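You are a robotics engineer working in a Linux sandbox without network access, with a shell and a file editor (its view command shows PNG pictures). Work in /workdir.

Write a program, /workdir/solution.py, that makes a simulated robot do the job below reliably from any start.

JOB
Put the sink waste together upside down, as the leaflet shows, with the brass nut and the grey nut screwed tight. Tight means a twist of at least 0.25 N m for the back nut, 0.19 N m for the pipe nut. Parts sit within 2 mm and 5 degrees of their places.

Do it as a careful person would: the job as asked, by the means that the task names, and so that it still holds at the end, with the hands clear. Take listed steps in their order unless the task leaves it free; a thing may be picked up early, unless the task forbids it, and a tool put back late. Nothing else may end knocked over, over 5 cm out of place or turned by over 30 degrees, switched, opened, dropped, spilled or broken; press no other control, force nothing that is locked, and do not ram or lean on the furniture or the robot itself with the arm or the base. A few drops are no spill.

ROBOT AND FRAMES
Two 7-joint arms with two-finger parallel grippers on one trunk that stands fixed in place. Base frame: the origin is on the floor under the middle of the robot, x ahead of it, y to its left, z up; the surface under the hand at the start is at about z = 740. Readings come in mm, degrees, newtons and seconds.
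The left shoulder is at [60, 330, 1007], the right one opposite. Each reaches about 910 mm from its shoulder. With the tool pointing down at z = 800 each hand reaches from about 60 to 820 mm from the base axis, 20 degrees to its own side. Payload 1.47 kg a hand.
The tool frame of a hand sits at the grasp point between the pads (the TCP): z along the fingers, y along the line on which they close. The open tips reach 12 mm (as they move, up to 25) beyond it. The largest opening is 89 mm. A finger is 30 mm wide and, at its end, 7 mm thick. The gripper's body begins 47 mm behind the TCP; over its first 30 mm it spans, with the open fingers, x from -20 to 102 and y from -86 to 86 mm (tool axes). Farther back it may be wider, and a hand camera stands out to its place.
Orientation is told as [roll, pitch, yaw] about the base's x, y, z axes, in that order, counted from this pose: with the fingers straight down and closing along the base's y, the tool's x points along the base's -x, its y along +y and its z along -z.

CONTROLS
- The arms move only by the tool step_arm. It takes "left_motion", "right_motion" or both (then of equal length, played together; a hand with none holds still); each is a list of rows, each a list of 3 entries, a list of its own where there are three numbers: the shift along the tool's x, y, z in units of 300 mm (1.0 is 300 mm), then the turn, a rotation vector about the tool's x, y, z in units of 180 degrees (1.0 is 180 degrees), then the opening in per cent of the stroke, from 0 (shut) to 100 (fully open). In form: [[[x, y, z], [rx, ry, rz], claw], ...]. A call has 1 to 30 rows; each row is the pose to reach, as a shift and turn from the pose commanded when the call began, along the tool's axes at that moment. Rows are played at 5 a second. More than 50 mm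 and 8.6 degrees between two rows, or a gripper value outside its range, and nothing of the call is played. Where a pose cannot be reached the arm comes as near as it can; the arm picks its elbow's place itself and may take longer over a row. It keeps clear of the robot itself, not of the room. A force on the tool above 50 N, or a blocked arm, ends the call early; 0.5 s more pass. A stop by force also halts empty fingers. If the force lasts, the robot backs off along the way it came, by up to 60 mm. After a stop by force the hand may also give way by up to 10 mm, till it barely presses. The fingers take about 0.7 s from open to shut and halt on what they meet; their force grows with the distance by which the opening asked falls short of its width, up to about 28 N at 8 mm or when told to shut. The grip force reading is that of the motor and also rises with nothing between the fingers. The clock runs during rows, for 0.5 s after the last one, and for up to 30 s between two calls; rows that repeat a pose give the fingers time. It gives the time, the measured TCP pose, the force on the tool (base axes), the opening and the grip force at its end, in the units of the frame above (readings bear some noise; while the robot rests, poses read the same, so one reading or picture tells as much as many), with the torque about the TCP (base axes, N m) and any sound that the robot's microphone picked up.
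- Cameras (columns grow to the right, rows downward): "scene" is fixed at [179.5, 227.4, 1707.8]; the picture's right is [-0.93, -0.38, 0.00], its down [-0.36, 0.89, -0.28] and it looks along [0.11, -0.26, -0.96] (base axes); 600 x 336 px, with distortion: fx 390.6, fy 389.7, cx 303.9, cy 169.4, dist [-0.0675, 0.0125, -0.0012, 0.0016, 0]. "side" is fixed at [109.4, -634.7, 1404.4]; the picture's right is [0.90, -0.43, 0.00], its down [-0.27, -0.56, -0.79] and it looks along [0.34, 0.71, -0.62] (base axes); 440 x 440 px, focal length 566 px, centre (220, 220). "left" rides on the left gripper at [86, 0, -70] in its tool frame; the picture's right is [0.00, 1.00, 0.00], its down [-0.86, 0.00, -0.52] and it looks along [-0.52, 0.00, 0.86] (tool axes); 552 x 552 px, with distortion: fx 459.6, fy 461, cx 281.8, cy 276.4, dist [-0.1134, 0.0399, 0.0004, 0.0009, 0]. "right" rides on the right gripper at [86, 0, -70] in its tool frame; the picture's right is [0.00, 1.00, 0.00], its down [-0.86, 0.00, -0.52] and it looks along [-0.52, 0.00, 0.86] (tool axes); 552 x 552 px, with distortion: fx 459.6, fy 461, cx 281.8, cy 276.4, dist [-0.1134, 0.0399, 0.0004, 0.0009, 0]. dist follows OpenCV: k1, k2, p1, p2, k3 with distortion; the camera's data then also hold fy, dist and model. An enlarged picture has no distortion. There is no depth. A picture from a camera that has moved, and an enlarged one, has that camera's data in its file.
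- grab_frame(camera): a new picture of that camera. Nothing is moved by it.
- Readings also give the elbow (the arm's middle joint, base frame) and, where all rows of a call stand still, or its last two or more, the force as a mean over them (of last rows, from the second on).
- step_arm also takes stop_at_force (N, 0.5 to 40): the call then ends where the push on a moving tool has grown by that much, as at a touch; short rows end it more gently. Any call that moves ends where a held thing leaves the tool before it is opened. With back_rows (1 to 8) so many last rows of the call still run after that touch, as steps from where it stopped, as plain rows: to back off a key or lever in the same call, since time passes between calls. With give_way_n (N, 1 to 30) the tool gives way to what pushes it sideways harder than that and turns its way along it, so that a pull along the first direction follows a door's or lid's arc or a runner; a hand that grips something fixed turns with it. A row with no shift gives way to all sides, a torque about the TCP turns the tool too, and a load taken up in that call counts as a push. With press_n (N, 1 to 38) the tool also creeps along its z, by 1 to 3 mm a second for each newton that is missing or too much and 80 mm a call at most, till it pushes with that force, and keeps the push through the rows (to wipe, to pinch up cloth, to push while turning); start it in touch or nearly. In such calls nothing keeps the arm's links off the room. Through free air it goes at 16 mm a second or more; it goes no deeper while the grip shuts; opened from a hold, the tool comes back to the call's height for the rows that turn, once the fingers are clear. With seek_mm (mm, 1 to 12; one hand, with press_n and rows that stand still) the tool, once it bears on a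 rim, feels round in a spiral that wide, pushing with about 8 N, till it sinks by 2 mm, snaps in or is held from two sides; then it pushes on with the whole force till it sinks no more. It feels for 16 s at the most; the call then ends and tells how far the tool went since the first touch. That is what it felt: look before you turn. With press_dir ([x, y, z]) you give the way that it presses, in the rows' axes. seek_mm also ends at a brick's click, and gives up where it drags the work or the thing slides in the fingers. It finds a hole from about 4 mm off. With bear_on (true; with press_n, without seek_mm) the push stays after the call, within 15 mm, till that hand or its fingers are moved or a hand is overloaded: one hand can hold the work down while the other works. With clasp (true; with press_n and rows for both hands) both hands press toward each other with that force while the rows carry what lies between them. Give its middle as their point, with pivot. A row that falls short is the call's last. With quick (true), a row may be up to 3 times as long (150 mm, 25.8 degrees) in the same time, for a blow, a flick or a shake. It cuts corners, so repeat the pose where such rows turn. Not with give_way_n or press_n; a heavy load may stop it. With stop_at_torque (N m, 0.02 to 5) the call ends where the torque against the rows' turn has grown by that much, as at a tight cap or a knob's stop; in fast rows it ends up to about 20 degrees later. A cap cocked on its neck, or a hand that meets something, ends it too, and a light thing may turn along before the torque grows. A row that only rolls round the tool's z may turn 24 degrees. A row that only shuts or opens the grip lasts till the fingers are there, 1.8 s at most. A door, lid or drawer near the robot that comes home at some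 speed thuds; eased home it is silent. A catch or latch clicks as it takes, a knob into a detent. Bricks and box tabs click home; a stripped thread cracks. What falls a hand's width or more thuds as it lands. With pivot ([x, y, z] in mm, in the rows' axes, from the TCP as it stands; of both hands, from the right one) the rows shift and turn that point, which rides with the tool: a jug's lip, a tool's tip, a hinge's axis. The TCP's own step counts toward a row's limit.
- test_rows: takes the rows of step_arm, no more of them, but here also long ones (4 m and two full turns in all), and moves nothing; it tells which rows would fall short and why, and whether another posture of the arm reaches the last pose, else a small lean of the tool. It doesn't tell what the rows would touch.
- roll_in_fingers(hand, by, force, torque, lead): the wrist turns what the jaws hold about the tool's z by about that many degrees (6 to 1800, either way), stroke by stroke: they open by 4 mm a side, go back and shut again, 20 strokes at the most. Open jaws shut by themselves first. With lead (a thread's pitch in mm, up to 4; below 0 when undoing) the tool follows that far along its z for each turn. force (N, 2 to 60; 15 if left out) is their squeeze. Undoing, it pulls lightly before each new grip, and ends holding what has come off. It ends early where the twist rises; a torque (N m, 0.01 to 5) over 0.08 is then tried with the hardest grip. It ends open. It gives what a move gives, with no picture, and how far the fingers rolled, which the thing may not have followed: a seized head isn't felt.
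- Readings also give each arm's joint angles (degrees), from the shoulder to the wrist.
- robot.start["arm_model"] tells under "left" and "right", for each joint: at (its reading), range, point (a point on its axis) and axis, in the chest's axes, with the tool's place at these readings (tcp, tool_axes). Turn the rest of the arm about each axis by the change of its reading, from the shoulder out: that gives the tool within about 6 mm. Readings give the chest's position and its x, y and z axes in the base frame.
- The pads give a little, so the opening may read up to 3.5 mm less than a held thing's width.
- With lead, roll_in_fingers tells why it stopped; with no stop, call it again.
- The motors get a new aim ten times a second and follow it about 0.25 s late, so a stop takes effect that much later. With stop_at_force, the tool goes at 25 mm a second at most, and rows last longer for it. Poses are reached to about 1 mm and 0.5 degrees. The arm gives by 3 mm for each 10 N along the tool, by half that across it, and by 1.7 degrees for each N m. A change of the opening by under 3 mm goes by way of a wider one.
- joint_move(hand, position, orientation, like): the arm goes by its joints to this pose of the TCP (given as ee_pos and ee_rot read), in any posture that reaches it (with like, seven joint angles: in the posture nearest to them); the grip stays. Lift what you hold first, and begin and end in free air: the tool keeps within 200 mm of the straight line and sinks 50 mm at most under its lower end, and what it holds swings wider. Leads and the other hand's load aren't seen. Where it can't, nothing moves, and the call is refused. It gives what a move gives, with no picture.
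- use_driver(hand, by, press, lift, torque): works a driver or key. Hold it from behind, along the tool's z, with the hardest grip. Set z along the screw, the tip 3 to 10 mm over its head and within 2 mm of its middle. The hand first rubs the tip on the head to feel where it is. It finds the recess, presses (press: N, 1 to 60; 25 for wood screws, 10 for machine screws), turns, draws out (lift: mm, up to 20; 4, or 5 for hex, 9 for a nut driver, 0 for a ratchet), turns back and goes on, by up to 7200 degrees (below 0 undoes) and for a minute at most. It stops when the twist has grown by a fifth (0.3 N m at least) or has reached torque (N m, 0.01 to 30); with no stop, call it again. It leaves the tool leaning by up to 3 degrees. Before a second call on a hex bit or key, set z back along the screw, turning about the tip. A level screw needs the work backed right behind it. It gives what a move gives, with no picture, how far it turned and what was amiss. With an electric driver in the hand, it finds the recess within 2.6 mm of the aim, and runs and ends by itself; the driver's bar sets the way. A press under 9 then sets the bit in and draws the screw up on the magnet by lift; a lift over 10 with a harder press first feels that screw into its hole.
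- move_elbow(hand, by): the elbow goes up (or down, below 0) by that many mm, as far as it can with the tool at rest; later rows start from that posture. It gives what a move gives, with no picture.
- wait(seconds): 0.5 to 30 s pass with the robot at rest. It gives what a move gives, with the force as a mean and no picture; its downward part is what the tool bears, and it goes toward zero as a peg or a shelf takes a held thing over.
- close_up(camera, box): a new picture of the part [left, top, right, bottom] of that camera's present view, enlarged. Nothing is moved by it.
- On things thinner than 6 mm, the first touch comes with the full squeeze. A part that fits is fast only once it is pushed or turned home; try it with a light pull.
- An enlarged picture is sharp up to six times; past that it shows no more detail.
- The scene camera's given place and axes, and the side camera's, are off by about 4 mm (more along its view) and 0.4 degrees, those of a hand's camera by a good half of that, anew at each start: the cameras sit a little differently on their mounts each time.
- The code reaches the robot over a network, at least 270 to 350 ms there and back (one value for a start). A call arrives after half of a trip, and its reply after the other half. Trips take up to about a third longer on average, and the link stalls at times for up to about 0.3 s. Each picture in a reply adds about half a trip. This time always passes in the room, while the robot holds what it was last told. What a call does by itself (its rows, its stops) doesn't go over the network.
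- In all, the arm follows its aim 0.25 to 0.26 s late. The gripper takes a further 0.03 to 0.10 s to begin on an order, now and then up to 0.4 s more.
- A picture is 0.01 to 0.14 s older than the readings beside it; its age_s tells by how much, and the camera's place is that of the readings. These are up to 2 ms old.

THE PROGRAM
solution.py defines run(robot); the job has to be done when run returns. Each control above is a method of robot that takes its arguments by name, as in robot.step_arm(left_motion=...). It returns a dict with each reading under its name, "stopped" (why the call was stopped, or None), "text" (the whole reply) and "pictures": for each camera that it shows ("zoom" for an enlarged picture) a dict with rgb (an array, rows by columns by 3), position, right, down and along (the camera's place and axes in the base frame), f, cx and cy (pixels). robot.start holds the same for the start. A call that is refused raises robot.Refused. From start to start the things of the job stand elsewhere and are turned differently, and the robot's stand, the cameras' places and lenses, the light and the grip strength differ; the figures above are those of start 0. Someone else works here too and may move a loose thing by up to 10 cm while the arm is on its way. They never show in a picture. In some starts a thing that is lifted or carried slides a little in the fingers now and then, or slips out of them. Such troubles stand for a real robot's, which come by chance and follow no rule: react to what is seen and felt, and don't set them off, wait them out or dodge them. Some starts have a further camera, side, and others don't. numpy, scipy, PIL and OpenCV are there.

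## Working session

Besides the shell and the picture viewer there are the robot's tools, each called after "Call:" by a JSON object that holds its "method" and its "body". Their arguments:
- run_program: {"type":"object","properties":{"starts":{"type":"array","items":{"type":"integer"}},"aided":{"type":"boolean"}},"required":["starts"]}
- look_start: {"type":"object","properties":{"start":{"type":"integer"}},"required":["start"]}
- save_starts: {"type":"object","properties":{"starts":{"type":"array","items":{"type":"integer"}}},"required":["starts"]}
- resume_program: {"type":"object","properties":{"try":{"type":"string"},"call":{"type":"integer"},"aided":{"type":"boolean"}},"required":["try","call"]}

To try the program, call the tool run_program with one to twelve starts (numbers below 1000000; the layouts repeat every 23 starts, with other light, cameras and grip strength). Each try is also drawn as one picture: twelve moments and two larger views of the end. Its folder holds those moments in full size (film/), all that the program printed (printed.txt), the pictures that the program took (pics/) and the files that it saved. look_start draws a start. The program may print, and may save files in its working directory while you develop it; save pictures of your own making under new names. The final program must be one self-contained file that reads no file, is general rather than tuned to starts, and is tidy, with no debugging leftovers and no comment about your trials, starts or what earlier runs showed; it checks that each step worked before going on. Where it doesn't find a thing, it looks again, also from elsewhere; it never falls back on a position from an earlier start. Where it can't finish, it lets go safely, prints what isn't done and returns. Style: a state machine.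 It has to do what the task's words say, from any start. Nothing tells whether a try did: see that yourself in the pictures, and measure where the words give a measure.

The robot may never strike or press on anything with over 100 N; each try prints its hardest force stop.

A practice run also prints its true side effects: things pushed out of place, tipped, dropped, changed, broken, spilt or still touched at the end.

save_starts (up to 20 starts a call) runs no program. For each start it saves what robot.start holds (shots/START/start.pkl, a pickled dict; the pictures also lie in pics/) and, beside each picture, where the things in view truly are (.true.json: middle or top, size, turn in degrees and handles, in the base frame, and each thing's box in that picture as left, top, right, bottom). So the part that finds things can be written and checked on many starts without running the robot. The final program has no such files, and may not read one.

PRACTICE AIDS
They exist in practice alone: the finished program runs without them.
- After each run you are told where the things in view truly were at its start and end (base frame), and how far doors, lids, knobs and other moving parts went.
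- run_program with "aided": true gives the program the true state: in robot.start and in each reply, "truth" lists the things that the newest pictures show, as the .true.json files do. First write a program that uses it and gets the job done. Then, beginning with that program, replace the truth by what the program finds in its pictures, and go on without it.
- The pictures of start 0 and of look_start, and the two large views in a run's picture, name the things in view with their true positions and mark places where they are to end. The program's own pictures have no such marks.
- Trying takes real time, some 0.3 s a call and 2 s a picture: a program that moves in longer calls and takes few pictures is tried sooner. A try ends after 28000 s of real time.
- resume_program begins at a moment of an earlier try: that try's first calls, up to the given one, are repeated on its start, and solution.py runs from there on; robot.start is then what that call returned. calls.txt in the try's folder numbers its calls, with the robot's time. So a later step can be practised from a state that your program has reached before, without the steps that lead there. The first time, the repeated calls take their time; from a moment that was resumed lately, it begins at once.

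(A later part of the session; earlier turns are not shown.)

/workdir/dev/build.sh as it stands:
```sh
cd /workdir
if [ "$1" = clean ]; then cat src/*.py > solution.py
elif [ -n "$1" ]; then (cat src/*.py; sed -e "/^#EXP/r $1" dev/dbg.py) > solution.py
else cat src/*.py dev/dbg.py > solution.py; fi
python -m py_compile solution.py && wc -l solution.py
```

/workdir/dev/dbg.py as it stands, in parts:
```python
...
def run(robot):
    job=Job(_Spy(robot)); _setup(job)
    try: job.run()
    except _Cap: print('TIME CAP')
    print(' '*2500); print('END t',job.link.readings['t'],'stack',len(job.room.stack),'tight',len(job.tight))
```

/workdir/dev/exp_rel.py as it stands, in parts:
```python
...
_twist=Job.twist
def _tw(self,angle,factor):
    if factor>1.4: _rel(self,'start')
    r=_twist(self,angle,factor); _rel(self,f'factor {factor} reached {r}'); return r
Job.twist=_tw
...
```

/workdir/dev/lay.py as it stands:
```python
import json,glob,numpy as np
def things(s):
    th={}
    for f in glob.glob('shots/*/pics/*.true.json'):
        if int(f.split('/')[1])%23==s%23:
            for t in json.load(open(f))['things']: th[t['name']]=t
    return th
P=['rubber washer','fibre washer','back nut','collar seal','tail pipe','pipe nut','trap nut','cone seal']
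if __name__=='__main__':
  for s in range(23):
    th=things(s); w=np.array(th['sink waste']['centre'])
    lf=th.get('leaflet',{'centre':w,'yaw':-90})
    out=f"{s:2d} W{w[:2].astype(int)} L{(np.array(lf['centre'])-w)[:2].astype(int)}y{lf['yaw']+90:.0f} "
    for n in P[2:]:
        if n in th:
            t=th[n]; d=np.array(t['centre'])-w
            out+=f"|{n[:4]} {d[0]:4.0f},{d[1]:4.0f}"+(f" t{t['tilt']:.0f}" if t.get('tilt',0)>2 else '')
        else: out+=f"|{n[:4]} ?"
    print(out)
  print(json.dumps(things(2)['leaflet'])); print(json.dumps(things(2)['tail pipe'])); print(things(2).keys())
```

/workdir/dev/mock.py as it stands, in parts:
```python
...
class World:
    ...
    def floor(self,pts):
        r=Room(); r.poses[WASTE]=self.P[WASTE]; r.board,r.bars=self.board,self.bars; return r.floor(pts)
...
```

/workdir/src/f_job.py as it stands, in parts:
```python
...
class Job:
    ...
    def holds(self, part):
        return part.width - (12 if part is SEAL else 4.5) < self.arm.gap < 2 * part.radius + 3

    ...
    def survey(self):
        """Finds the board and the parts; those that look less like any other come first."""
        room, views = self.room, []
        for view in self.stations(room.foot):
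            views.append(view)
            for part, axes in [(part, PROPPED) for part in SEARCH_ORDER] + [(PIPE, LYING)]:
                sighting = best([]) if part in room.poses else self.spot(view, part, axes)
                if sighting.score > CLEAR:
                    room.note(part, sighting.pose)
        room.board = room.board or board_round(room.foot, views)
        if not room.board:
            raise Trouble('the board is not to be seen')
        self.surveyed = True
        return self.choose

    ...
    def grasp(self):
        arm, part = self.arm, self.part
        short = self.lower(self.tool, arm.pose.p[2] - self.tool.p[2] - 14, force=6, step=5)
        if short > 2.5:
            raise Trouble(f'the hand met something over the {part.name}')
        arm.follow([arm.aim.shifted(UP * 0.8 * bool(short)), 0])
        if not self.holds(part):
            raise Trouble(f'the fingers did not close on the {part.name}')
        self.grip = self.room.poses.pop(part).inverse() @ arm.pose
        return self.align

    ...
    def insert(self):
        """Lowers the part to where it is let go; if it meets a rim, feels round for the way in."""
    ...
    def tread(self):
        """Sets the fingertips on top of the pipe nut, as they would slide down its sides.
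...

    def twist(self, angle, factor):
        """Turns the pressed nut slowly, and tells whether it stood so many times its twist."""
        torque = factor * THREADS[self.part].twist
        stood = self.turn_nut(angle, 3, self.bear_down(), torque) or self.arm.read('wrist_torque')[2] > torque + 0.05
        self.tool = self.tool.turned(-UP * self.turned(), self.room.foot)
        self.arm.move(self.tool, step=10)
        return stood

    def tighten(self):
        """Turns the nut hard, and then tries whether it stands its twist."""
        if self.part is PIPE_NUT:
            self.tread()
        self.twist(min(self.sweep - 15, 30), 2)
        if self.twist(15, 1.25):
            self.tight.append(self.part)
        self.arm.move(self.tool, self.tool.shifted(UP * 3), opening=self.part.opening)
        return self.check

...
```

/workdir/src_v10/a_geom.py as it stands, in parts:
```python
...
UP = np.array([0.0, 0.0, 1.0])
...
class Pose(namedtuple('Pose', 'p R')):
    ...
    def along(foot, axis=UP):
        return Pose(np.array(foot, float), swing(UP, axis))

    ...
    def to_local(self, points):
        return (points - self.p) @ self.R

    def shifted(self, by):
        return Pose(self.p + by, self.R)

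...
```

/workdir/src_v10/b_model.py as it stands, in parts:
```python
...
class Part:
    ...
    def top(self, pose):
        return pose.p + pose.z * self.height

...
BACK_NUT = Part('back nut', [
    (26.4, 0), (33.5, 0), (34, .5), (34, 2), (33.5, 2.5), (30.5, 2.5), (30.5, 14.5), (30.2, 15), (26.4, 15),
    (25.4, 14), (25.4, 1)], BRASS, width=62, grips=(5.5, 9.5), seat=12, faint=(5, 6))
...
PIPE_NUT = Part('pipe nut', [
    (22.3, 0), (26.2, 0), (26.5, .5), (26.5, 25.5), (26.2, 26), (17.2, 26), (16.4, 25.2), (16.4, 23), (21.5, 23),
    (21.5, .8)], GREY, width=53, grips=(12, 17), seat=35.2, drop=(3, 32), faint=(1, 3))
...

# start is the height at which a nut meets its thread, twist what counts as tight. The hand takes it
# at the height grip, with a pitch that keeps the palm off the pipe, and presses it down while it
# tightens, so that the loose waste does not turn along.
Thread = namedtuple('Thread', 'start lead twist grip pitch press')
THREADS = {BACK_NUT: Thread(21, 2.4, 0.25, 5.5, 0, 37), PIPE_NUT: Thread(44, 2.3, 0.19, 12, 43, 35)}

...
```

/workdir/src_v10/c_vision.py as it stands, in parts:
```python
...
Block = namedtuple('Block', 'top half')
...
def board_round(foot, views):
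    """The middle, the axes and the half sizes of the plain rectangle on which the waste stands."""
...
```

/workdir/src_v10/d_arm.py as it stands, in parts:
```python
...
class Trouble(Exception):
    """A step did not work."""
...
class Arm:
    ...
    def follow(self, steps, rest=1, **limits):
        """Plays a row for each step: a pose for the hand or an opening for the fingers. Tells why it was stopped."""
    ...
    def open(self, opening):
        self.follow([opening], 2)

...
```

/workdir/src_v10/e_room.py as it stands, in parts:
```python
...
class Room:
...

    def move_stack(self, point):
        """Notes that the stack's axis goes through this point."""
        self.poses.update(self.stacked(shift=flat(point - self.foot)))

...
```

```bash
cd /workdir && cat > /tmp/e1.py <<'EOF'
import sys; sys.path.insert(0,'dev'); from ed import *
sub(B,"""# start is the height at which a nut meets its thread, twist what counts as tight. The hand takes it
# at the height grip, with a pitch that keeps the palm off the pipe, and presses it down while it
# tightens, so that the loose waste does not turn along.
Thread = namedtuple('Thread', 'start lead twist grip pitch press')
THREADS = {BACK_NUT: Thread(21, 2.4, 0.25, 5.5, 0, 37), PIPE_NUT: Thread(44, 2.3, 0.19, 12, 43, 35)}""",
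"""# start is the height at which a nut meets its thread, twist what counts as tight and most_twist what it
# is given at most. The hand takes it at the height grip, with a pitch that keeps the palm off the pipe,
# and presses it down while it tightens, so that the loose waste does not turn along.
Thread = namedtuple('Thread', 'start lead twist most_twist grip pitch press')
THREADS = {BACK_NUT: Thread(21, 2.4, 0.25, 0.7, 5.5, 0, 37), PIPE_NUT: Thread(44, 2.3, 0.19, 0.38, 12, 43, 35)}""")
sub(F,'''    def twist(self, angle, factor):
        """Turns the pressed nut slowly, and tells whether it stood so many times its twist."""
        torque = factor * THREADS[self.part].twist
''','''    def twist(self, angle, torque):
        """Turns the pressed nut slowly, and tells whether it stood that torque."""
''')
sub(F,'''        if self.part is PIPE_NUT:
            self.tread()
        self.twist(min(self.sweep - 15, 30), 2)
        if self.twist(15, 1.25):''','''        thread = THREADS[self.part]
        if self.part is PIPE_NUT:
            self.tread()
        self.twist(min(self.sweep - 15, 30), thread.most_twist)
        if self.twist(15, 1.25 * thread.twist):''')
sub(E_,'''    def move_stack(self, point):''','''    def note_board(self, top, half):
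        """Notes the board. It goes on behind the washers, also where their bars part that end from the rest."""
        ends = [-half[1], half[1]] + [top.to_local(bar)[1] + more for bar in self.bars.values() for more in (-50, 50)]
        self.board = Block(top.shifted(top.R[:, 1] * (min(ends) + max(ends)) / 2), np.r_[half[0], np.ptp(ends) / 2])

    def move_stack(self, point):''')
sub(F,'''        room.board = room.board or board_round(room.foot, views)
        if not room.board:
            raise Trouble('the board is not to be seen')
''','''        board = room.board or board_round(room.foot, views)
        if not board:
            raise Trouble('the board is not to be seen')
        room.note_board(*board)
''')
sub(F,'''        arm.follow([arm.aim.shifted(UP * 0.8 * bool(short)), 0])
        if not self.holds(part):
            raise Trouble(f'the fingers did not close on the {part.name}')
''','''        for steps in ([arm.aim.shifted(UP * 0.8 * bool(short)), part.width - 16], [0]):
            if arm.follow(steps) or not self.holds(part):
                arm.open(part.opening)
                raise Trouble(f'the fingers did not close on the {part.name}')
''')
EOF
python /tmp/e1.py; grep -n "def grasp" -A14 src/f_job.py; grep -B1 -A3 "STATE grasp" runs/040_start176/printed.txt | grep step_ | cut -c1-170; grep -h -A3 "STATE grasp" runs/04[03]*/printed.txt | grep "step_3" | grep STOP | cut -c1-260
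```

```text
372:    def grasp(self):
373-        arm, part = self.arm, self.part
374-        short = self.lower(self.tool, arm.pose.p[2] - self.tool.p[2] - 14, force=6, step=5)
375-        if short > 2.5:
376-            raise Trouble(f'the hand met something over the {part.name}')
377-        for steps in ([arm.aim.shifted(UP * 0.8 * bool(short)), part.width - 16], [0]):
378-            if arm.follow(steps) or not self.holds(part):
379-                arm.open(part.opening)
380-                raise Trouble(f'the fingers did not close on the {part.name}')
381-        self.grip = self.room.poses.pop(part).inverse() @ arm.pose
382-        return self.align
383-
384-    def align(self):
385-        """Holds the part over the stack and measures the two against each other in one picture."""
386-        arm, part, room, anchor = self.arm, self.part, self.room, self.room.anchor
      l step_4 t118.1 [429.2, 175.8, 783.3] [-0.1, 0.0, 90.0] F [-0.4, 0.1, -0.3] T [0.02, 0.03, 0.01] g 83.9 0.0 q [15, 7, 7, 143, -2, 29, -65]   
      l step_4 t119.7 [431.0, 176.2, 776.4] [-0.1, 0.0, 90.0] F [-0.6, -0.9, 0.1] T [-0.01, -0.02, 0.01] g 83.9 0.1 q [15, 8, 6, 143, -2, 28, -65]   _force=6.00
      l step_3 t121.5 [430.8, 176.0, 776.9] [0.2, 0.0, 89.9] F [0.26, -0.03, -0.03] T [-0.02, -0.03, 0.0] g 67.9 27.8 q [15, 8, 7, 143, -2, 28, -66]   
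      r step_4 t157.7 [334.8, 175.9, 781.0] [-0.1, 0.0, -89.7] F [-0.1, -0.6, -0.7] T [0.06, 0.0, -0.01] g 84.0 0.0 q [59, 33, 2, 102, -1, 43, -27]   
      r step_3 t159.1 [335.1, 175.0, 776.4] [0.3, -0.1, -90.2] F [-0.1, 0.3, 0.4] T [0.03, -0.04, -0.03] g 84.0 0.1 q [59, 34, 2, 102, -2, 43, -26]   _force=6.00
      r step_3 t160.9 [335.1, 174.8, 776.2] [0.3, -0.1, -90.2] F [0.18, -0.1, -0.04] T [-0.02, -0.01, -0.01] g 67.9 27.8 q [59, 34, 2, 102, -2, 43, -26]   
      r step_4 t191.0 [265.5, 54.2, 791.7] [3.3, -1.1, -161.1] F [-0.5, -0.4, 0.3] T [0.01, 0.02, 0.01] g 78.1 0.0 q [62, 12, 0, 133, -2, 37, 45]   
      r step_6 t193.1 [264.4, 56.0, 772.0] [3.3, -1.1, -160.6] F [1.0, 0.2, 0.3] T [0.0, -0.03, -0.01] g 78.1 0.1 q [65, 15, -3, 133, -1, 34, 44]   _force=6.00
      r step_3 t194.7 [264.2, 56.1, 772.2] [3.5, -0.7, -160.7] F [0.12, 0.18, 0.16] T [0.01, 0.0, -0.03] g 61.3 27.9 q [66, 15, -3, 133, -2, 34, 45]   
      r step_4 t346.4 [231.7, 214.2, 784.7] [0.0, 10.0, -45.0] F [0.3, 0.4, -0.3] T [-0.02, -0.01, 0.0] g 56.6 0.0 q [61, 31, 9, 108, 6, 36, -71]   
      r step_5 t348.2 [233.3, 214.3, 771.3] [0.0, 10.0, -45.0] F [-0.3, 0.3, 0.6] T [0.02, 0.05, 0.0] g 56.6 0.1 q [61, 32, 9, 108, 6, 35, -71]   _force=6.00
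      r step_3 t350.1 [233.3, 214.2, 771.3] [0.0, 10.0, -45.0] F [-0.12, -0.19, -0.02] T [0.0, -0.01, 0.02] g 40.1 27.1 q [61, 32, 9, 108, 6, 35, -71]   
      r step_4 t381.1 [478.1, -79.3, 873.6] [0.2, 0.1, -44.7] F [-0.7, -0.4, 1.3] T [0.01, -0.02, 0.02] g 48.1 0.1 q [31, 9, 0, 121, 0, 48, -104]   
      r step_10 t384.0 [477.4, -76.9, 833.9] [0.4, -0.3, -45.2] F [-0.6, 0.3, 0.7] T [-0.04, -0.01, 0.05] g 48.1 0.1 q [31, 13, 0, 123, 0, 42, -103]   _force=6.00
      r step_3 t385.6 [477.5, -76.8, 834.1] [0.4, -0.3, -45.2] F [0.17, 0.23, -0.02] T [-0.02, 0.0, -0.01] g 31.5 28.0 q [31, 13, 0, 123, 0, 42, -103]   
      l step_4 t440.0 [239.4, -228.8, 795.0] [0.1, 10.0, 74.7] F [0.2, 0.5, -0.3] T [0.0, 0.0, 0.0] g 68.8 0.0 q [64, 30, 6, 108, 4, 33, -38]   
      l step_7 t442.2 [237.5, -229.7, 773.1] [-0.4, 10.0, 75.1] F [0.5, 0.2, 0.3] T [0.0, 0.02, -0.03] g 68.8 0.0 q [65, 32, 6, 109, 3, 29, -37]   _force=6.00
      l step_3 t444.3 [237.6, -229.6, 773.2] [-0.4, 10.0, 75.1] F [0.09, 0.15, -0.04] T [-0.01, 0.0, 0.04] g 53.2 27.6 q [65, 32, 6, 109, 3, 29, -37]   
      l step_4 t662.5 [459.1, -165.2, 794.9] [0.0, 0.0, 90.3] F [-0.2, 0.2, 0.0] T [0.02, -0.06, -0.03] g 68.8 0.0 q [39, 44, 16, 83, -14, 54, -30]   
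      l step_5 t664.3 [460.0, -165.3, 779.7] [0.1, 0.0, 89.8] F [1.1, -0.5, 0.4] T [0.01, 0.02, -0.01] g 68.8 0.0 q [39, 46, 16, 83, -14, 52, -31]   _force=6.00
      l step_3 t666.1 [460.1, -165.5, 780.1] [0.1, 0.0, 89.8] F [0.05, 0.12, 0.1] T [0.04, 0.01, -0.03] g 52.4 28.1 q [39, 46, 16, 83, -14, 52, -31]   
      l step_4 t701.9 [262.9, -71.8, 794.8] [-0.2, -14.6, -1.0] F [0.3, -0.3, -0.5] T [0.01, 0.0, 0.0] g 57.8 0.0 q [64, 11, 1, 137, -29, 28, -89]   
      l step_7 t704.1 [263.4, -72.9, 768.9] [0.3, -14.8, -0.6] F [-0.8, 0.3, -0.5] T [0.01, -0.02, 0.01] g 58.1 0.1 q [65, 15, 0, 136, -32, 25, -85]   _force=6.00
      l step_3 t705.9 [263.0, -72.7, 768.7] [0.3, -14.8, -0.6] F [-0.05, -0.07, -0.24] T [-0.01, 0.01, 0.01] g 41.7 27.8 q [65, 15, 0, 136, -32, 25, -85]   
      r step_3 t164.1 [536.0, 78.3, 781.1] [0.1, 0.1, -90.2] F [0.32, -0.24, 2.2] T [-0.01, 0.06, -0.01] g 13.2 28.0 q [38, 42, 2, 87, -2, 50, -48] STOP2 the force on the tool passed its limit at 50 N (the readings are from after the stop)  
      l step_3 t168.5 [490.3, 124.2, 783.8] [-0.5, 0.6, 90.0] F [-0.2, 0.09, 2.33] T [0.01, 0.0, -0.01] g 0.1 11.0 q [42, 19, -16, 127, 10, 34, -72] STOP2 the force on the tool passed its limit at 50 N (the readings are from after the stop)  
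```

```bash
cd /workdir && cat > /tmp/e2.py <<'EOF'
import sys; sys.path.insert(0,'dev'); from ed import *
sub(F,'''    def grasp(self):
        arm, part''','''    def grasp(self):
        """Shuts the fingers in two stages: they reach farther as they close, and empty ones would hit the floor."""
        arm, part''')
sub(F,"part.width - 16], [0]):","part.width - 10], [0]):")
EOF
python /tmp/e2.py; sed -i 's/def _tw(self,angle,factor):/def _tw(self,angle,torque):\n    factor=round(torque\/THREADS[self.part].twist,2)/; s/r=_twist(self,angle,factor)/r=_twist(self,angle,torque)/' dev/exp_rel.py; cat dev/s7.py | head -30; sh dev/build.sh clean; python dev/lint.py; export OMP_NUM_THREADS=1; time python dev/mock.py 0:23 | tail -25
```

```text
import re,glob,sys
for f in sorted(sum((glob.glob(f'runs/{a}*/printed.txt') for a in sys.argv[1:]),[])):
    out=[]; base={}
    for l in open(f):
        m=re.match(r'\s+REL (.*?) (back nut|pipe nut) .* waste (\S+) back (\S+) .* rel (\S+) foot',l)
        if m and m[5]!='None':
            r=float(m[5]); 
            if m[2] not in base: base[m[2]]=r; out.append('| '+m[2])
            tag={'taken':'t','start':'s','before tread':'','trodden':''}.get(m[1],m[1].replace('factor ','x').replace(' reached ','')[:7])
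            if tag: out.append(f"{tag}:{(r-base[m[2]]+180)%360-180:.0f}")
            last=m
        if 'Setback' in l: out.append('!!'+l[9:60].strip())
    print(f[5:17],' '.join(out),'| back at end %.0f'%((float(last[4])-float(last[3])-base['back nut']+180)%360-180))
1894 solution.py
UNDEFINED self in top
UNDEFINED pose in top
unused globals ['run']
unknown attributes ['R', '_replace', 'most_twist', 'p', 'pitch', 'score']
unused attributes ['__init__', '__matmul__', 'spot_cost', 'way', 'way_cost']
long lines []
== 0 L0 ok t644 cpu27 approaches 8 setdowns 0  
== 1 L1 ok t630 cpu23 approaches 9 setdowns 0  
== 2 L2 ok t643 cpu18 approaches 8 setdowns 0  
== 3 L3 ok t643 cpu24 approaches 8 setdowns 0  
== 4 L4 ok t633 cpu20 approaches 8 setdowns 0  
== 5 L5 ok t630 cpu22 approaches 8 setdowns 0  
== 6 L6 ok t646 cpu26 approaches 8 setdowns 0  
== 7 L7 ok t654 cpu22 approaches 8 setdowns 0  
== 8 L8 ok t631 cpu19 approaches 8 setdowns 0  
== 9 L9 ok t627 cpu17 approaches 8 setdowns 0  
== 10 L10 ok t637 cpu24 approaches 9 setdowns 0  
== 11 L11 ok t631 cpu24 approaches 8 setdowns 0  
== 12 L12 ok t615 cpu22 approaches 8 setdowns 0  
== 13 L13 ok t632 cpu20 approaches 8 setdowns 0  
== 14 L14 ok t625 cpu20 approaches 8 setdowns 0  
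== 15 L15 ok t633 cpu22 approaches 8 setdowns 0  
== 16 L16 ok t624 cpu21 approaches 8 setdowns 0  
== 17 L17 ok t628 cpu24 approaches 8 setdowns 0  
== 18 L18 ok t639 cpu20 approaches 8 setdowns 0  
== 19 L19 ok t617 cpu24 approaches 8 setdowns 0  
== 20 L20 ok t627 cpu21 approaches 8 setdowns 0  
== 21 L21 ok t635 cpu23 approaches 8 setdowns 0  
== 22 L22 ok t650 cpu26 approaches 8 setdowns 0  [('grasp', 'held collar seal in the ground 7')]
real	4m19.846s
user	8m13.840s
sys	0m0.593s
```

```bash
cd /workdir && sed -i "s/print(' '\*2500)/print(' '*2000)/" dev/dbg.py; sh dev/build.sh dev/exp_rel.py
```

```text
1996 solution.py
```

Call:
{"method": "run_program", "body": {"starts": [141,162,158,176,180,181,184,190], "aided": true}}

```text
start 141: the program ran to its end; ended at 658 s after 276 calls; force stops 0; side effects: none; picture: runs/045_start141/film.png
truly, at the start (base frame, mm): rubber washer middle [630.0, 75.0, 758.0], turned -90.0 degrees; fibre washer middle [535.0, 75.0, 758.0], turned -90.0 degrees; collar seal middle [473.0, -38.0, 753.0], turned -99.0 degrees; tail pipe middle [491.0, -299.0, 795.0], turned -62.0 degrees; trap nut middle [670.0, -111.0, 758.0], turned 9.0 degrees; cone seal middle [695.0, -302.0, 752.0], turned -81.0 degrees; back nut middle [625.0, -13.0, 755.0], turned -90.0 degrees; pipe nut middle [467.0, -141.0, 758.0], turned 103.0 degrees; sink waste middle [580.0, -110.0, 771.0], turned -90.0 degrees; teal cloth middle [583.0, 234.0, 758.0]; parts board middle [580.0, -110.0, 748.0], turned -90.0 degrees
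truly, at the end (base frame, mm): rubber washer middle [579.0, -107.0, 753.0], turned 65.0 degrees; fibre washer middle [578.0, -107.0, 758.0], turned 164.0 degrees; collar seal middle [579.0, -107.0, 794.0], turned 125.0 degrees; tail pipe middle [579.0, -107.0, 843.0], turned -129.0 degrees; trap nut middle [670.0, -111.0, 758.0], turned 9.0 degrees; cone seal middle [695.0, -302.0, 752.0], turned -81.0 degrees; back nut middle [579.0, -107.0, 767.0], turned 128.0 degrees; pipe nut middle [579.0, -107.0, 796.0], turned 121.0 degrees; sink waste middle [579.0, -107.0, 771.0], turned 150.0 degrees; parts board middle [580.0, -110.0, 748.0], turned -90.0 degrees; leaflet middle [854.0, -102.0, 873.0], turned -89.0 degrees; linen tray middle [680.0, -490.0, 763.0], turned -90.0 degrees; teal cloth middle [583.0, 234.0, 758.0]
 68.9 0.0 q [53, 13, -16, 109, -46, 58, 105]   
      r joint0 t655.3 [599.0, -135.1, 963.6] [0.0, -0.1, 120.2] F [-0.4, -0.7, -0.2] T [-0.04, -0.02, 0.0] g 68.9 0.0 q [20, 20, 0, 91, 0, 68, 79]   
      r step_5 t657.3 [599.0, -136.4, 931.8] [0.0, -0.2, 120.1] F [-0.6, 0.1, -0.5] T [-0.03, 0.01, 0.01] g 88.9 0.1 q [20, 21, 0, 95, 0, 63, 79]   
STATE check_nut pipe nut t657.3 cpu48
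    SEE v52 pipe nut 0.75 [ 579.2 -107.4  797.2] tilt 0.0 err [ 0.2 -0.4  1.2] tilt 0
                                                                                                                                                                                                                                                                                                                                                                                                                                                                                                                                                                                                                                                                                                                                                                                                                                                                                                                                                                                                                                                                                                                                                                                                                                                                                                                                                                                                                                                                                                                                                                                                                                                                                                                                                                                                                                                                                                                                                                                                                                                                                
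END t 657.3 stack 7 tight 2

start 162: the program ran to its end; ended at 699 s after 292 calls; force stops 0; side effects: none; picture: runs/045_start162/film.png
truly, at the start (base frame, mm): rubber washer middle [580.0, 125.0, 758.0], turned -90.0 degrees; fibre washer middle [485.0, 125.0, 758.0], turned -90.0 degrees; collar seal middle [399.0, 141.0, 747.0], turned -53.0 degrees; tail pipe middle [389.0, -280.0, 787.0], turned -146.0 degrees; trap nut middle [549.0, -162.0, 758.0], turned -23.0 degrees; cone seal middle [418.0, -124.0, 752.0], turned -74.0 degrees; back nut middle [575.0, 37.0, 755.0], turned -90.0 degrees; pipe nut middle [398.0, -22.0, 753.0], turned -171.0 degrees; sink waste middle [530.0, -60.0, 771.0], turned -90.0 degrees; parts board middle [530.0, -60.0, 748.0], turned -90.0 degrees; teal cloth middle [533.0, 284.0, 758.0]
truly, at the end (base frame, mm): rubber washer middle [532.0, -59.0, 753.0], turned 58.0 degrees; fibre washer middle [531.0, -58.0, 758.0], turned 43.0 degrees; collar seal middle [531.0, -59.0, 794.0], turned -168.0 degrees; tail pipe middle [531.0, -59.0, 843.0], turned -173.0 degrees; trap nut middle [549.0, -162.0, 758.0], turned -23.0 degrees; cone seal middle [418.0, -124.0, 752.0], turned -74.0 degrees; back nut middle [532.0, -59.0, 767.0], turned 115.0 degrees; pipe nut middle [532.0, -59.0, 796.0], turned 88.0 degrees; sink waste middle [532.0, -59.0, 771.0], turned 89.0 degrees; parts board middle [530.0, -60.0, 748.0], turned -90.0 degrees; leaflet middle [828.0, -73.0, 873.0], turned -105.0 degrees; linen tray middle [630.0, -440.0, 763.0], turned -90.0 degrees; teal cloth middle [533.0, 284.0, 758.0]
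.02, 0.0] g 68.5 0.1 q [52, 5, -8, 119, -52, 52, 103]   
      r joint0 t696.2 [533.5, -91.7, 963.7] [-0.1, 0.2, 89.9] F [0.2, -0.3, -0.2] T [0.0, 0.03, 0.0] g 68.5 0.1 q [27, 11, 0, 103, 0, 65, 116]   
      r step_5 t698.3 [533.9, -91.5, 932.4] [-0.1, 0.2, 90.0] F [0.0, -0.4, -0.1] T [-0.02, 0.0, 0.0] g 88.4 0.2 q [27, 13, 0, 106, 0, 60, 116]   
STATE check_nut pipe nut t698.3 cpu57
    SEE v66 pipe nut 0.68 [531.8 -58.9 796.8] tilt 0.0 err [-0.2  0.1  0.8] tilt 0
                                                                                                                                                                                                                                                                                                                                                                                                                                                                                                                                                                                                                                                                                                                                                                                                                                                                                                                                                                                                                                                                                                                                                                                                                                                                                                                                                                                                                                                                                                                                                                                                                                                                                                                                                                                                                                                                                                                                                                                                         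                                                                       
END t 698.3 stack 7 tight 2

start 158: the program ran to its end; ended at 635 s after 266 calls; force stops 0; side effects: none; picture: runs/045_start158/film.png
truly, at the start (base frame, mm): rubber washer middle [580.0, 125.0, 758.0], turned -90.0 degrees; fibre washer middle [485.0, 125.0, 758.0], turned -90.0 degrees; collar seal middle [447.0, -120.0, 755.0], turned -140.0 degrees; tail pipe middle [607.0, -228.0, 795.0], turned -126.0 degrees; trap nut middle [638.0, -41.0, 756.0], turned -5.0 degrees; cone seal middle [388.0, -186.0, 747.0], turned 176.0 degrees; back nut middle [575.0, 37.0, 755.0], turned -90.0 degrees; pipe nut middle [433.0, -30.0, 761.0], turned -153.0 degrees; sink waste middle [530.0, -60.0, 771.0], turned -90.0 degrees; parts board middle [530.0, -60.0, 748.0], turned -90.0 degrees; teal cloth middle [533.0, 284.0, 758.0]; linen tray middle [630.0, -440.0, 763.0], turned -90.0 degrees
truly, at the end (base frame, mm): rubber washer middle [530.0, -57.0, 753.0], turned 160.0 degrees; fibre washer middle [529.0, -57.0, 758.0], turned 144.0 degrees; collar seal middle [530.0, -58.0, 794.0], turned -155.0 degrees; tail pipe middle [530.0, -58.0, 843.0], turned -142.0 degrees; trap nut middle [638.0, -41.0, 756.0], turned -5.0 degrees; cone seal middle [388.0, -186.0, 747.0], turned 176.0 degrees; back nut middle [530.0, -58.0, 767.0], turned -177.0 degrees; pipe nut middle [530.0, -58.0, 796.0], turned 171.0 degrees; sink waste middle [530.0, -58.0, 771.0], turned -170.0 degrees; parts board middle [530.0, -60.0, 748.0], turned -90.0 degrees; leaflet middle [828.0, -67.0, 873.0], turned -93.0 degrees; teal cloth middle [533.0, 284.0, 758.0]
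 -57.6 748. ]
      r step_4 t630.4 [535.3, -65.5, 838.7] [0.0, 43.1, -54.3] F [-0.1, 0.0, -0.3] T [0.01, 0.01, 0.0] g 69.2 0.1 q [1, 35, 15, 96, 33, 69, -128]   
STATE check pipe nut t630.4 cpu48
      r step_15 t634.5 [500.6, -40.0, 931.0] [0.1, 0.3, -30.2] F [0.05, 0.06, -0.1] T [0.01, 0.02, 0.01] g 89.1 0.0 q [18, 13, 16, 107, -3, 60, -113]   
STATE check_nut pipe nut t634.5 cpu48
    SEE v54 pipe nut 0.76 [529.6 -57.2 796.8] tilt 0.0 err [-0.4  0.8  0.8] tilt 0
                                                                                                                                                                                                                                                                                                                                                                                                                                                                                                                                                                                                                                                                                                                                                                                                                                                                                                                                                                                                                                                                                                                                                                                                                                                                                                                                                                                                                                                                                                                                                                                                                                                                                                                                                                                                                                                                                                                                                                                                         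                                                                       
END t 634.5 stack 7 tight 2

start 176: the program ran to its end; ended at 643 s after 277 calls; force stops 1, the hardest at 50 N; side effects: none; picture: runs/045_start176/film.png
truly, at the start (base frame, mm): rubber washer middle [430.0, 175.0, 758.0], turned -90.0 degrees; fibre washer middle [335.0, 175.0, 758.0], turned -90.0 degrees; collar seal middle [230.0, 217.0, 747.0], turned -97.0 degrees; tail pipe middle [478.0, -79.0, 795.0], turned 74.0 degrees; trap nut middle [459.0, -166.0, 758.0], turned -169.0 degrees; cone seal middle [268.0, -73.0, 752.0], turned 1.0 degrees; back nut middle [264.0, 53.0, 753.0], turned -174.0 degrees; pipe nut middle [237.0, -232.0, 753.0], turned -8.0 degrees; teal cloth middle [383.0, 334.0, 758.0]; sink waste middle [380.0, -10.0, 771.0], turned -90.0 degrees; parts board middle [380.0, -10.0, 748.0], turned -90.0 degrees; leaflet middle [636.0, -29.0, 873.0], turned -90.0 degrees; orange towel middle [624.0, 346.0, 760.0]
truly, at the end (base frame, mm): rubber washer middle [379.0, -8.0, 753.0], turned -148.0 degrees; fibre washer middle [379.0, -8.0, 758.0], turned -175.0 degrees; collar seal middle [379.0, -9.0, 794.0], turned -122.0 degrees; tail pipe middle [379.0, -8.0, 843.0], turned 65.0 degrees; trap nut middle [459.0, -165.0, 758.0], turned -169.0 degrees; cone seal middle [268.0, -73.0, 752.0], turned 1.0 degrees; back nut middle [380.0, -9.0, 767.0], turned 112.0 degrees; pipe nut middle [380.0, -9.0, 796.0], turned -32.0 degrees; sink waste middle [380.0, -9.0, 771.0], turned -129.0 degrees; parts board middle [380.0, -9.0, 748.0], turned -90.0 degrees; leaflet middle [636.0, -29.0, 873.0], turned -90.0 degrees; divider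 middle [390.0, -550.0, 774.0], turned 0.0 degrees; divider middle [390.0, -595.0, 774.0], turned 0.0 degrees; divider middle [390.0, -640.0, 774.0], turned 0.0 degrees; slotted block middle [390.0, -595.0, 749.0], turned 0.0 degrees; linen tray middle [480.0, -390.0, 763.0], turned -90.0 degrees
] g 69.0 0.0 q [19, -10, 11, 136, 56, 52, -105]   
      l joint0 t640.9 [362.1, -40.6, 964.5] [-0.1, -0.2, 60.0] F [0.5, -0.2, 0.1] T [0.0, 0.0, -0.03] g 69.0 0.1 q [39, 1, 12, 115, 0, 62, -68]   
      l step_5 t642.9 [362.6, -40.7, 931.4] [-0.1, -0.2, 60.0] F [-0.1, -0.6, -0.1] T [0.02, 0.01, -0.01] g 88.7 0.0 q [38, 3, 12, 118, -1, 57, -68]   
STATE check_nut pipe nut t642.9 cpu43
    SEE v55 pipe nut 0.79 [379.2  -9.1 798.3] tilt 0.0 err [-0.8 -0.1  2.3] tilt 0
                                                                                                                                                                                                                                                                                                                                                                                                                                                                                                                                                                                                                                                                                                                                                                                                                                                                                                                                                                                                                                                                                                                                                                                                                                                                                                                                                                                                                                                                                                                                                                                                                                                                                               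                                                                                                                                                                                                                                                                                                                                                                                 
END t 642.9 stack 7 tight 2

start 180: the program ran to its end; ended at 644 s after 264 calls; force stops 0; side effects: none; picture: runs/045_start180/film.png
truly, at the start (base frame, mm): rubber washer middle [480.0, 275.0, 758.0], turned -90.0 degrees; fibre washer middle [385.0, 275.0, 758.0], turned -90.0 degrees; collar seal middle [358.0, 114.0, 755.0], turned -89.0 degrees; tail pipe middle [527.0, -95.0, 795.0], turned -4.0 degrees; trap nut middle [394.0, 182.0, 758.0], turned -173.0 degrees; cone seal middle [289.0, -106.0, 747.0], turned 120.0 degrees; back nut middle [491.0, 182.0, 755.0], turned 178.0 degrees; pipe nut middle [324.0, 21.0, 760.0], turned 55.0 degrees; teal cloth middle [433.0, 434.0, 758.0]; sink waste middle [430.0, 90.0, 771.0], turned -90.0 degrees; parts board middle [430.0, 90.0, 748.0], turned -90.0 degrees; leaflet middle [713.0, 56.0, 873.0], turned -95.0 degrees; orange towel middle [674.0, 446.0, 760.0]; linen tray middle [530.0, -290.0, 763.0], turned -90.0 degrees
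truly, at the end (base frame, mm): rubber washer middle [435.0, 85.0, 753.0], turned -131.0 degrees; fibre washer middle [433.0, 86.0, 758.0], turned -147.0 degrees; collar seal middle [434.0, 86.0, 794.0], turned -101.0 degrees; tail pipe middle [434.0, 86.0, 843.0], turned 23.0 degrees; trap nut middle [394.0, 182.0, 758.0], turned -173.0 degrees; cone seal middle [289.0, -106.0, 747.0], turned 120.0 degrees; back nut middle [434.0, 86.0, 767.0], turned 115.0 degrees; pipe nut middle [434.0, 86.0, 796.0], turned 76.0 degrees; sink waste middle [434.0, 86.0, 771.0], turned -131.0 degrees; parts board middle [430.0, 90.0, 748.0], turned -90.0 degrees; leaflet middle [713.0, 56.0, 873.0], turned -95.0 degrees; divider middle [440.0, -540.0, 774.0], turned 0.0 degrees; divider middle [440.0, -495.0, 774.0], turned 0.0 degrees; divider middle [440.0, -450.0, 774.0], turned 0.0 degrees; teal cloth middle [433.0, 434.0, 758.0]; slotted block middle [440.0, -495.0, 749.0], turned 0.0 degrees
 84.6 748.2]
      l step_4 t639.1 [433.2, 74.5, 838.9] [-0.1, 43.1, -104.5] F [0.2, 0.3, -0.2] T [0.0, 0.0, -0.02] g 68.5 0.0 q [55, 25, -5, 109, -32, 75, 142]   
STATE check pipe nut t639.1 cpu44
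      l step_14 t643.0 [436.5, 118.6, 931.7] [0.0, 0.1, -90.1] F [0.13, 0.04, -0.18] T [0.02, -0.02, 0.02] g 88.3 0.1 q [42, -5, -12, 128, -1, 56, 120]   
STATE check_nut pipe nut t643.0 cpu44
    SEE v54 pipe nut 0.68 [434.3  86.3 798.5] tilt 0.0 err [0.3 0.3 2.5] tilt 0
                                                                                                                                                                                                                                                                                                                                                                                                                                                                                                                                                                                                                                                                                                                                                                                                                                                                                                                                                                                                                                                                                                                                                                                                                                                                                                                                                                                                                                                                                                                                                                                                                                                                                                                                                                                                                                                                                                                                                                                                                                                                                
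END t 643.0 stack 7 tight 2

start 181: the program ran to its end; ended at 639 s after 269 calls; force stops 1, the hardest at 50 N; side effects: none; picture: runs/045_start181/film.png
truly, at the start (base frame, mm): rubber washer middle [580.0, 125.0, 758.0], turned -90.0 degrees; fibre washer middle [485.0, 125.0, 758.0], turned -90.0 degrees; collar seal middle [447.0, -120.0, 755.0], turned -140.0 degrees; tail pipe middle [607.0, -228.0, 795.0], turned -126.0 degrees; trap nut middle [638.0, -41.0, 756.0], turned -5.0 degrees; cone seal middle [388.0, -186.0, 747.0], turned 176.0 degrees; back nut middle [575.0, 37.0, 755.0], turned -90.0 degrees; pipe nut middle [433.0, -30.0, 761.0], turned -153.0 degrees; teal cloth middle [533.0, 284.0, 758.0]; sink waste middle [530.0, -60.0, 771.0], turned -90.0 degrees; parts board middle [530.0, -60.0, 748.0], turned -90.0 degrees; orange towel middle [774.0, 296.0, 760.0]
truly, at the end (base frame, mm): rubber washer middle [535.0, -59.0, 753.0], turned -172.0 degrees; fibre washer middle [536.0, -59.0, 758.0], turned 173.0 degrees; collar seal middle [535.0, -59.0, 794.0], turned -162.0 degrees; tail pipe middle [535.0, -59.0, 843.0], turned -148.0 degrees; trap nut middle [639.0, -41.0, 756.0], turned -5.0 degrees; cone seal middle [388.0, -186.0, 747.0], turned 176.0 degrees; back nut middle [535.0, -59.0, 767.0], turned -162.0 degrees; pipe nut middle [535.0, -59.0, 796.0], turned 169.0 degrees; sink waste middle [535.0, -59.0, 771.0], turned -141.0 degrees; parts board middle [530.0, -60.0, 748.0], turned -90.0 degrees; leaflet middle [828.0, -67.0, 873.0], turned -93.0 degrees; teal cloth middle [533.0, 284.0, 758.0]
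9.6 747.6]
      r step_4 t634.7 [538.2, -68.4, 838.2] [-0.3, 43.1, -54.3] F [0.4, -0.3, 1.2] T [0.01, 0.0, 0.02] g 68.7 0.0 q [0, 36, 16, 95, 32, 70, -127]   
STATE check pipe nut t634.7 cpu49
      r step_15 t638.8 [505.1, -42.3, 930.1] [0.0, 0.1, -30.2] F [-0.05, 0.23, 0.11] T [-0.03, 0.02, -0.03] g 88.5 0.2 q [16, 13, 17, 106, -4, 60, -113]   
STATE check_nut pipe nut t638.8 cpu49
    SEE v56 pipe nut 0.76 [534.5 -58.9 797.3] tilt 0.0 err [-0.5  0.1  1.3] tilt 0
                                                                                                                                                                                                                                                                                                                                                                                                                                                                                                                                                                                                                                                                                                                                                                                                                                                                                                                                                                                                                                                                                                                                                                                                                                                                                                                                                                                                                                                                                                                                                                                                                                                                                                                                                                                                                                                                                                                                                                                                         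                                                                       
END t 638.8 stack 7 tight 2

start 184: the program ran to its end; ended at 630 s after 262 calls; force stops 0; side effects: none; picture: runs/045_start184/film.png
truly, at the start (base frame, mm): rubber washer middle [430.0, 175.0, 758.0], turned -90.0 degrees; fibre washer middle [335.0, 175.0, 758.0], turned -90.0 degrees; collar seal middle [236.0, 165.0, 747.0], turned 45.0 degrees; tail pipe middle [373.0, -180.0, 795.0], turned 45.0 degrees; trap nut middle [247.0, -183.0, 750.0], turned -47.0 degrees; cone seal middle [321.0, 93.0, 755.0], turned 125.0 degrees; back nut middle [425.0, 87.0, 755.0], turned -90.0 degrees; pipe nut middle [479.0, -26.0, 761.0], turned 149.0 degrees; teal cloth middle [383.0, 334.0, 758.0]; orange towel middle [624.0, 346.0, 760.0]; sink waste middle [380.0, -10.0, 771.0], turned -90.0 degrees; parts board middle [380.0, -10.0, 748.0], turned -90.0 degrees; leaflet middle [667.0, -12.0, 873.0], turned -91.0 degrees; linen tray middle [480.0, -390.0, 763.0], turned -90.0 degrees
truly, at the end (base frame, mm): rubber washer middle [378.0, -9.0, 753.0], turned -121.0 degrees; fibre washer middle [379.0, -9.0, 758.0], turned -161.0 degrees; collar seal middle [380.0, -9.0, 794.0], turned -11.0 degrees; tail pipe middle [380.0, -9.0, 843.0], turned 33.0 degrees; trap nut middle [247.0, -183.0, 750.0], turned -47.0 degrees; cone seal middle [321.0, 93.0, 755.0], turned 125.0 degrees; back nut middle [379.0, -9.0, 767.0], turned -113.0 degrees; pipe nut middle [379.0, -9.0, 796.0], turned 152.0 degrees; sink waste middle [379.0, -9.0, 771.0], turned -121.0 degrees; parts board middle [380.0, -10.0, 748.0], turned -90.0 degrees; leaflet middle [667.0, -12.0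, 873.0], turned -91.0 degrees; teal cloth middle [383.0, 334.0, 758.0]; linen tray middle [480.0, -390.0, 763.0], turned -90.0 degrees
8.7 748.1]
      r step_4 t624.4 [387.7, -14.6, 839.2] [-0.1, 42.8, -34.2] F [0.5, 0.0, 0.3] T [-0.03, -0.02, 0.0] g 68.4 0.0 q [11, 23, 17, 114, 32, 68, -136]   
STATE check pipe nut t624.4 cpu50
      r step_16 t628.8 [346.2, -7.4, 930.9] [-0.3, 0.1, 0.2] F [-0.02, -0.3, -0.32] T [-0.03, -0.01, 0.0] g 88.6 0.1 q [21, -5, 26, 128, 2, 56, -133]   
STATE check_nut pipe nut t628.8 cpu50
    SEE v58 pipe nut 0.81 [378.2  -8.5 797.5] tilt 0.0 err [-0.8  0.5  1.5] tilt 0
                                                                                                                                                                                                                                                                                                                                                                                                                                                                                                                                                                                                                                                                                                                                                                                                                                                                                                                                                                                                                                                                                                                                                                                                                                                                                                                                                                                                                                                                                                                                                                                                                                                                                                                                                                                                                                                                 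                                                                                                                                                                                                               
END t 628.8 stack 7 tight 2

start 190: the program ran to its end; ended at 643 s after 267 calls; force stops 0; side effects: none; picture: runs/045_start190/film.png
truly, at the start (base frame, mm): rubber washer middle [430.0, 225.0, 758.0], turned -90.0 degrees; fibre washer middle [335.0, 225.0, 758.0], turned -90.0 degrees; collar seal middle [433.0, 140.0, 755.0], turned -100.0 degrees; tail pipe middle [524.0, -30.0, 758.0], turned 98.0 degrees; trap nut middle [393.0, -157.0, 758.0], turned -175.0 degrees; cone seal middle [310.0, -177.0, 755.0], turned -38.0 degrees; back nut middle [262.0, 55.0, 753.0], turned -46.0 degrees; pipe nut middle [305.0, -73.0, 761.0], turned -112.0 degrees; sink waste middle [380.0, 40.0, 771.0], turned -90.0 degrees; leaflet middle [665.0, 40.0, 873.0], turned -82.0 degrees; parts board middle [380.0, 40.0, 748.0], turned -90.0 degrees; teal cloth middle [383.0, 384.0, 758.0]; linen tray middle [480.0, -340.0, 763.0], turned -90.0 degrees; orange towel middle [624.0, 396.0, 760.0]
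truly, at the end (base frame, mm): rubber washer middle [375.0, 40.0, 753.0], turned -164.0 degrees; fibre washer middle [375.0, 41.0, 758.0], turned -149.0 degrees; collar seal middle [376.0, 41.0, 794.0], turned -163.0 degrees; tail pipe middle [377.0, 41.0, 843.0], turned 62.0 degrees; trap nut middle [392.0, -157.0, 758.0], turned -175.0 degrees; cone seal middle [309.0, -177.0, 755.0], turned -38.0 degrees; back nut middle [376.0, 41.0, 767.0], turned -141.0 degrees; pipe nut middle [376.0, 41.0, 796.0], turned 168.0 degrees; sink waste middle [376.0, 41.0, 771.0], turned -163.0 degrees; parts board middle [380.0, 40.0, 748.0], turned -90.0 degrees; leaflet middle [665.0, 40.0, 873.0], turned -82.0 degrees; teal cloth middle [383.0, 384.0, 758.0]; linen tray middle [480.0, -340.0, 763.0], turned -90.0 degrees
-0.02, 0.02] g 68.6 0.0 q [64, 2, 3, 121, -48, 64, 113]   
      r joint0 t640.2 [408.9, 26.4, 963.5] [0.2, 0.2, 150.1] F [0.9, -0.2, -0.7] T [0.0, 0.01, 0.01] g 68.6 0.0 q [50, 5, -4, 110, 0, 63, 75]   
      r step_5 t642.4 [408.7, 26.1, 930.7] [0.1, -0.3, 150.0] F [-0.2, 0.2, -0.1] T [0.02, 0.0, 0.06] g 88.8 0.1 q [49, 7, -4, 113, 0, 58, 74]   
STATE check_nut pipe nut t642.4 cpu45
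    SEE v54 pipe nut 0.73 [377.3  40.1 798.6] tilt 0.0 err [ 1.3 -0.9  2.6] tilt 0
                                                                                                                                                                                                                                                                                                                                                                                                                                                                                                                                                                                                                                                                                                                                                                                                                                                                                                                                                                                                                                                                                                                                                                                                                                                                                                                                                                                                                                                                                                                                                                                                                                                                                                                                                                                                                                                                                                                                                                                                                                                                                
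END t 642.4 stack 7 tight 2
```

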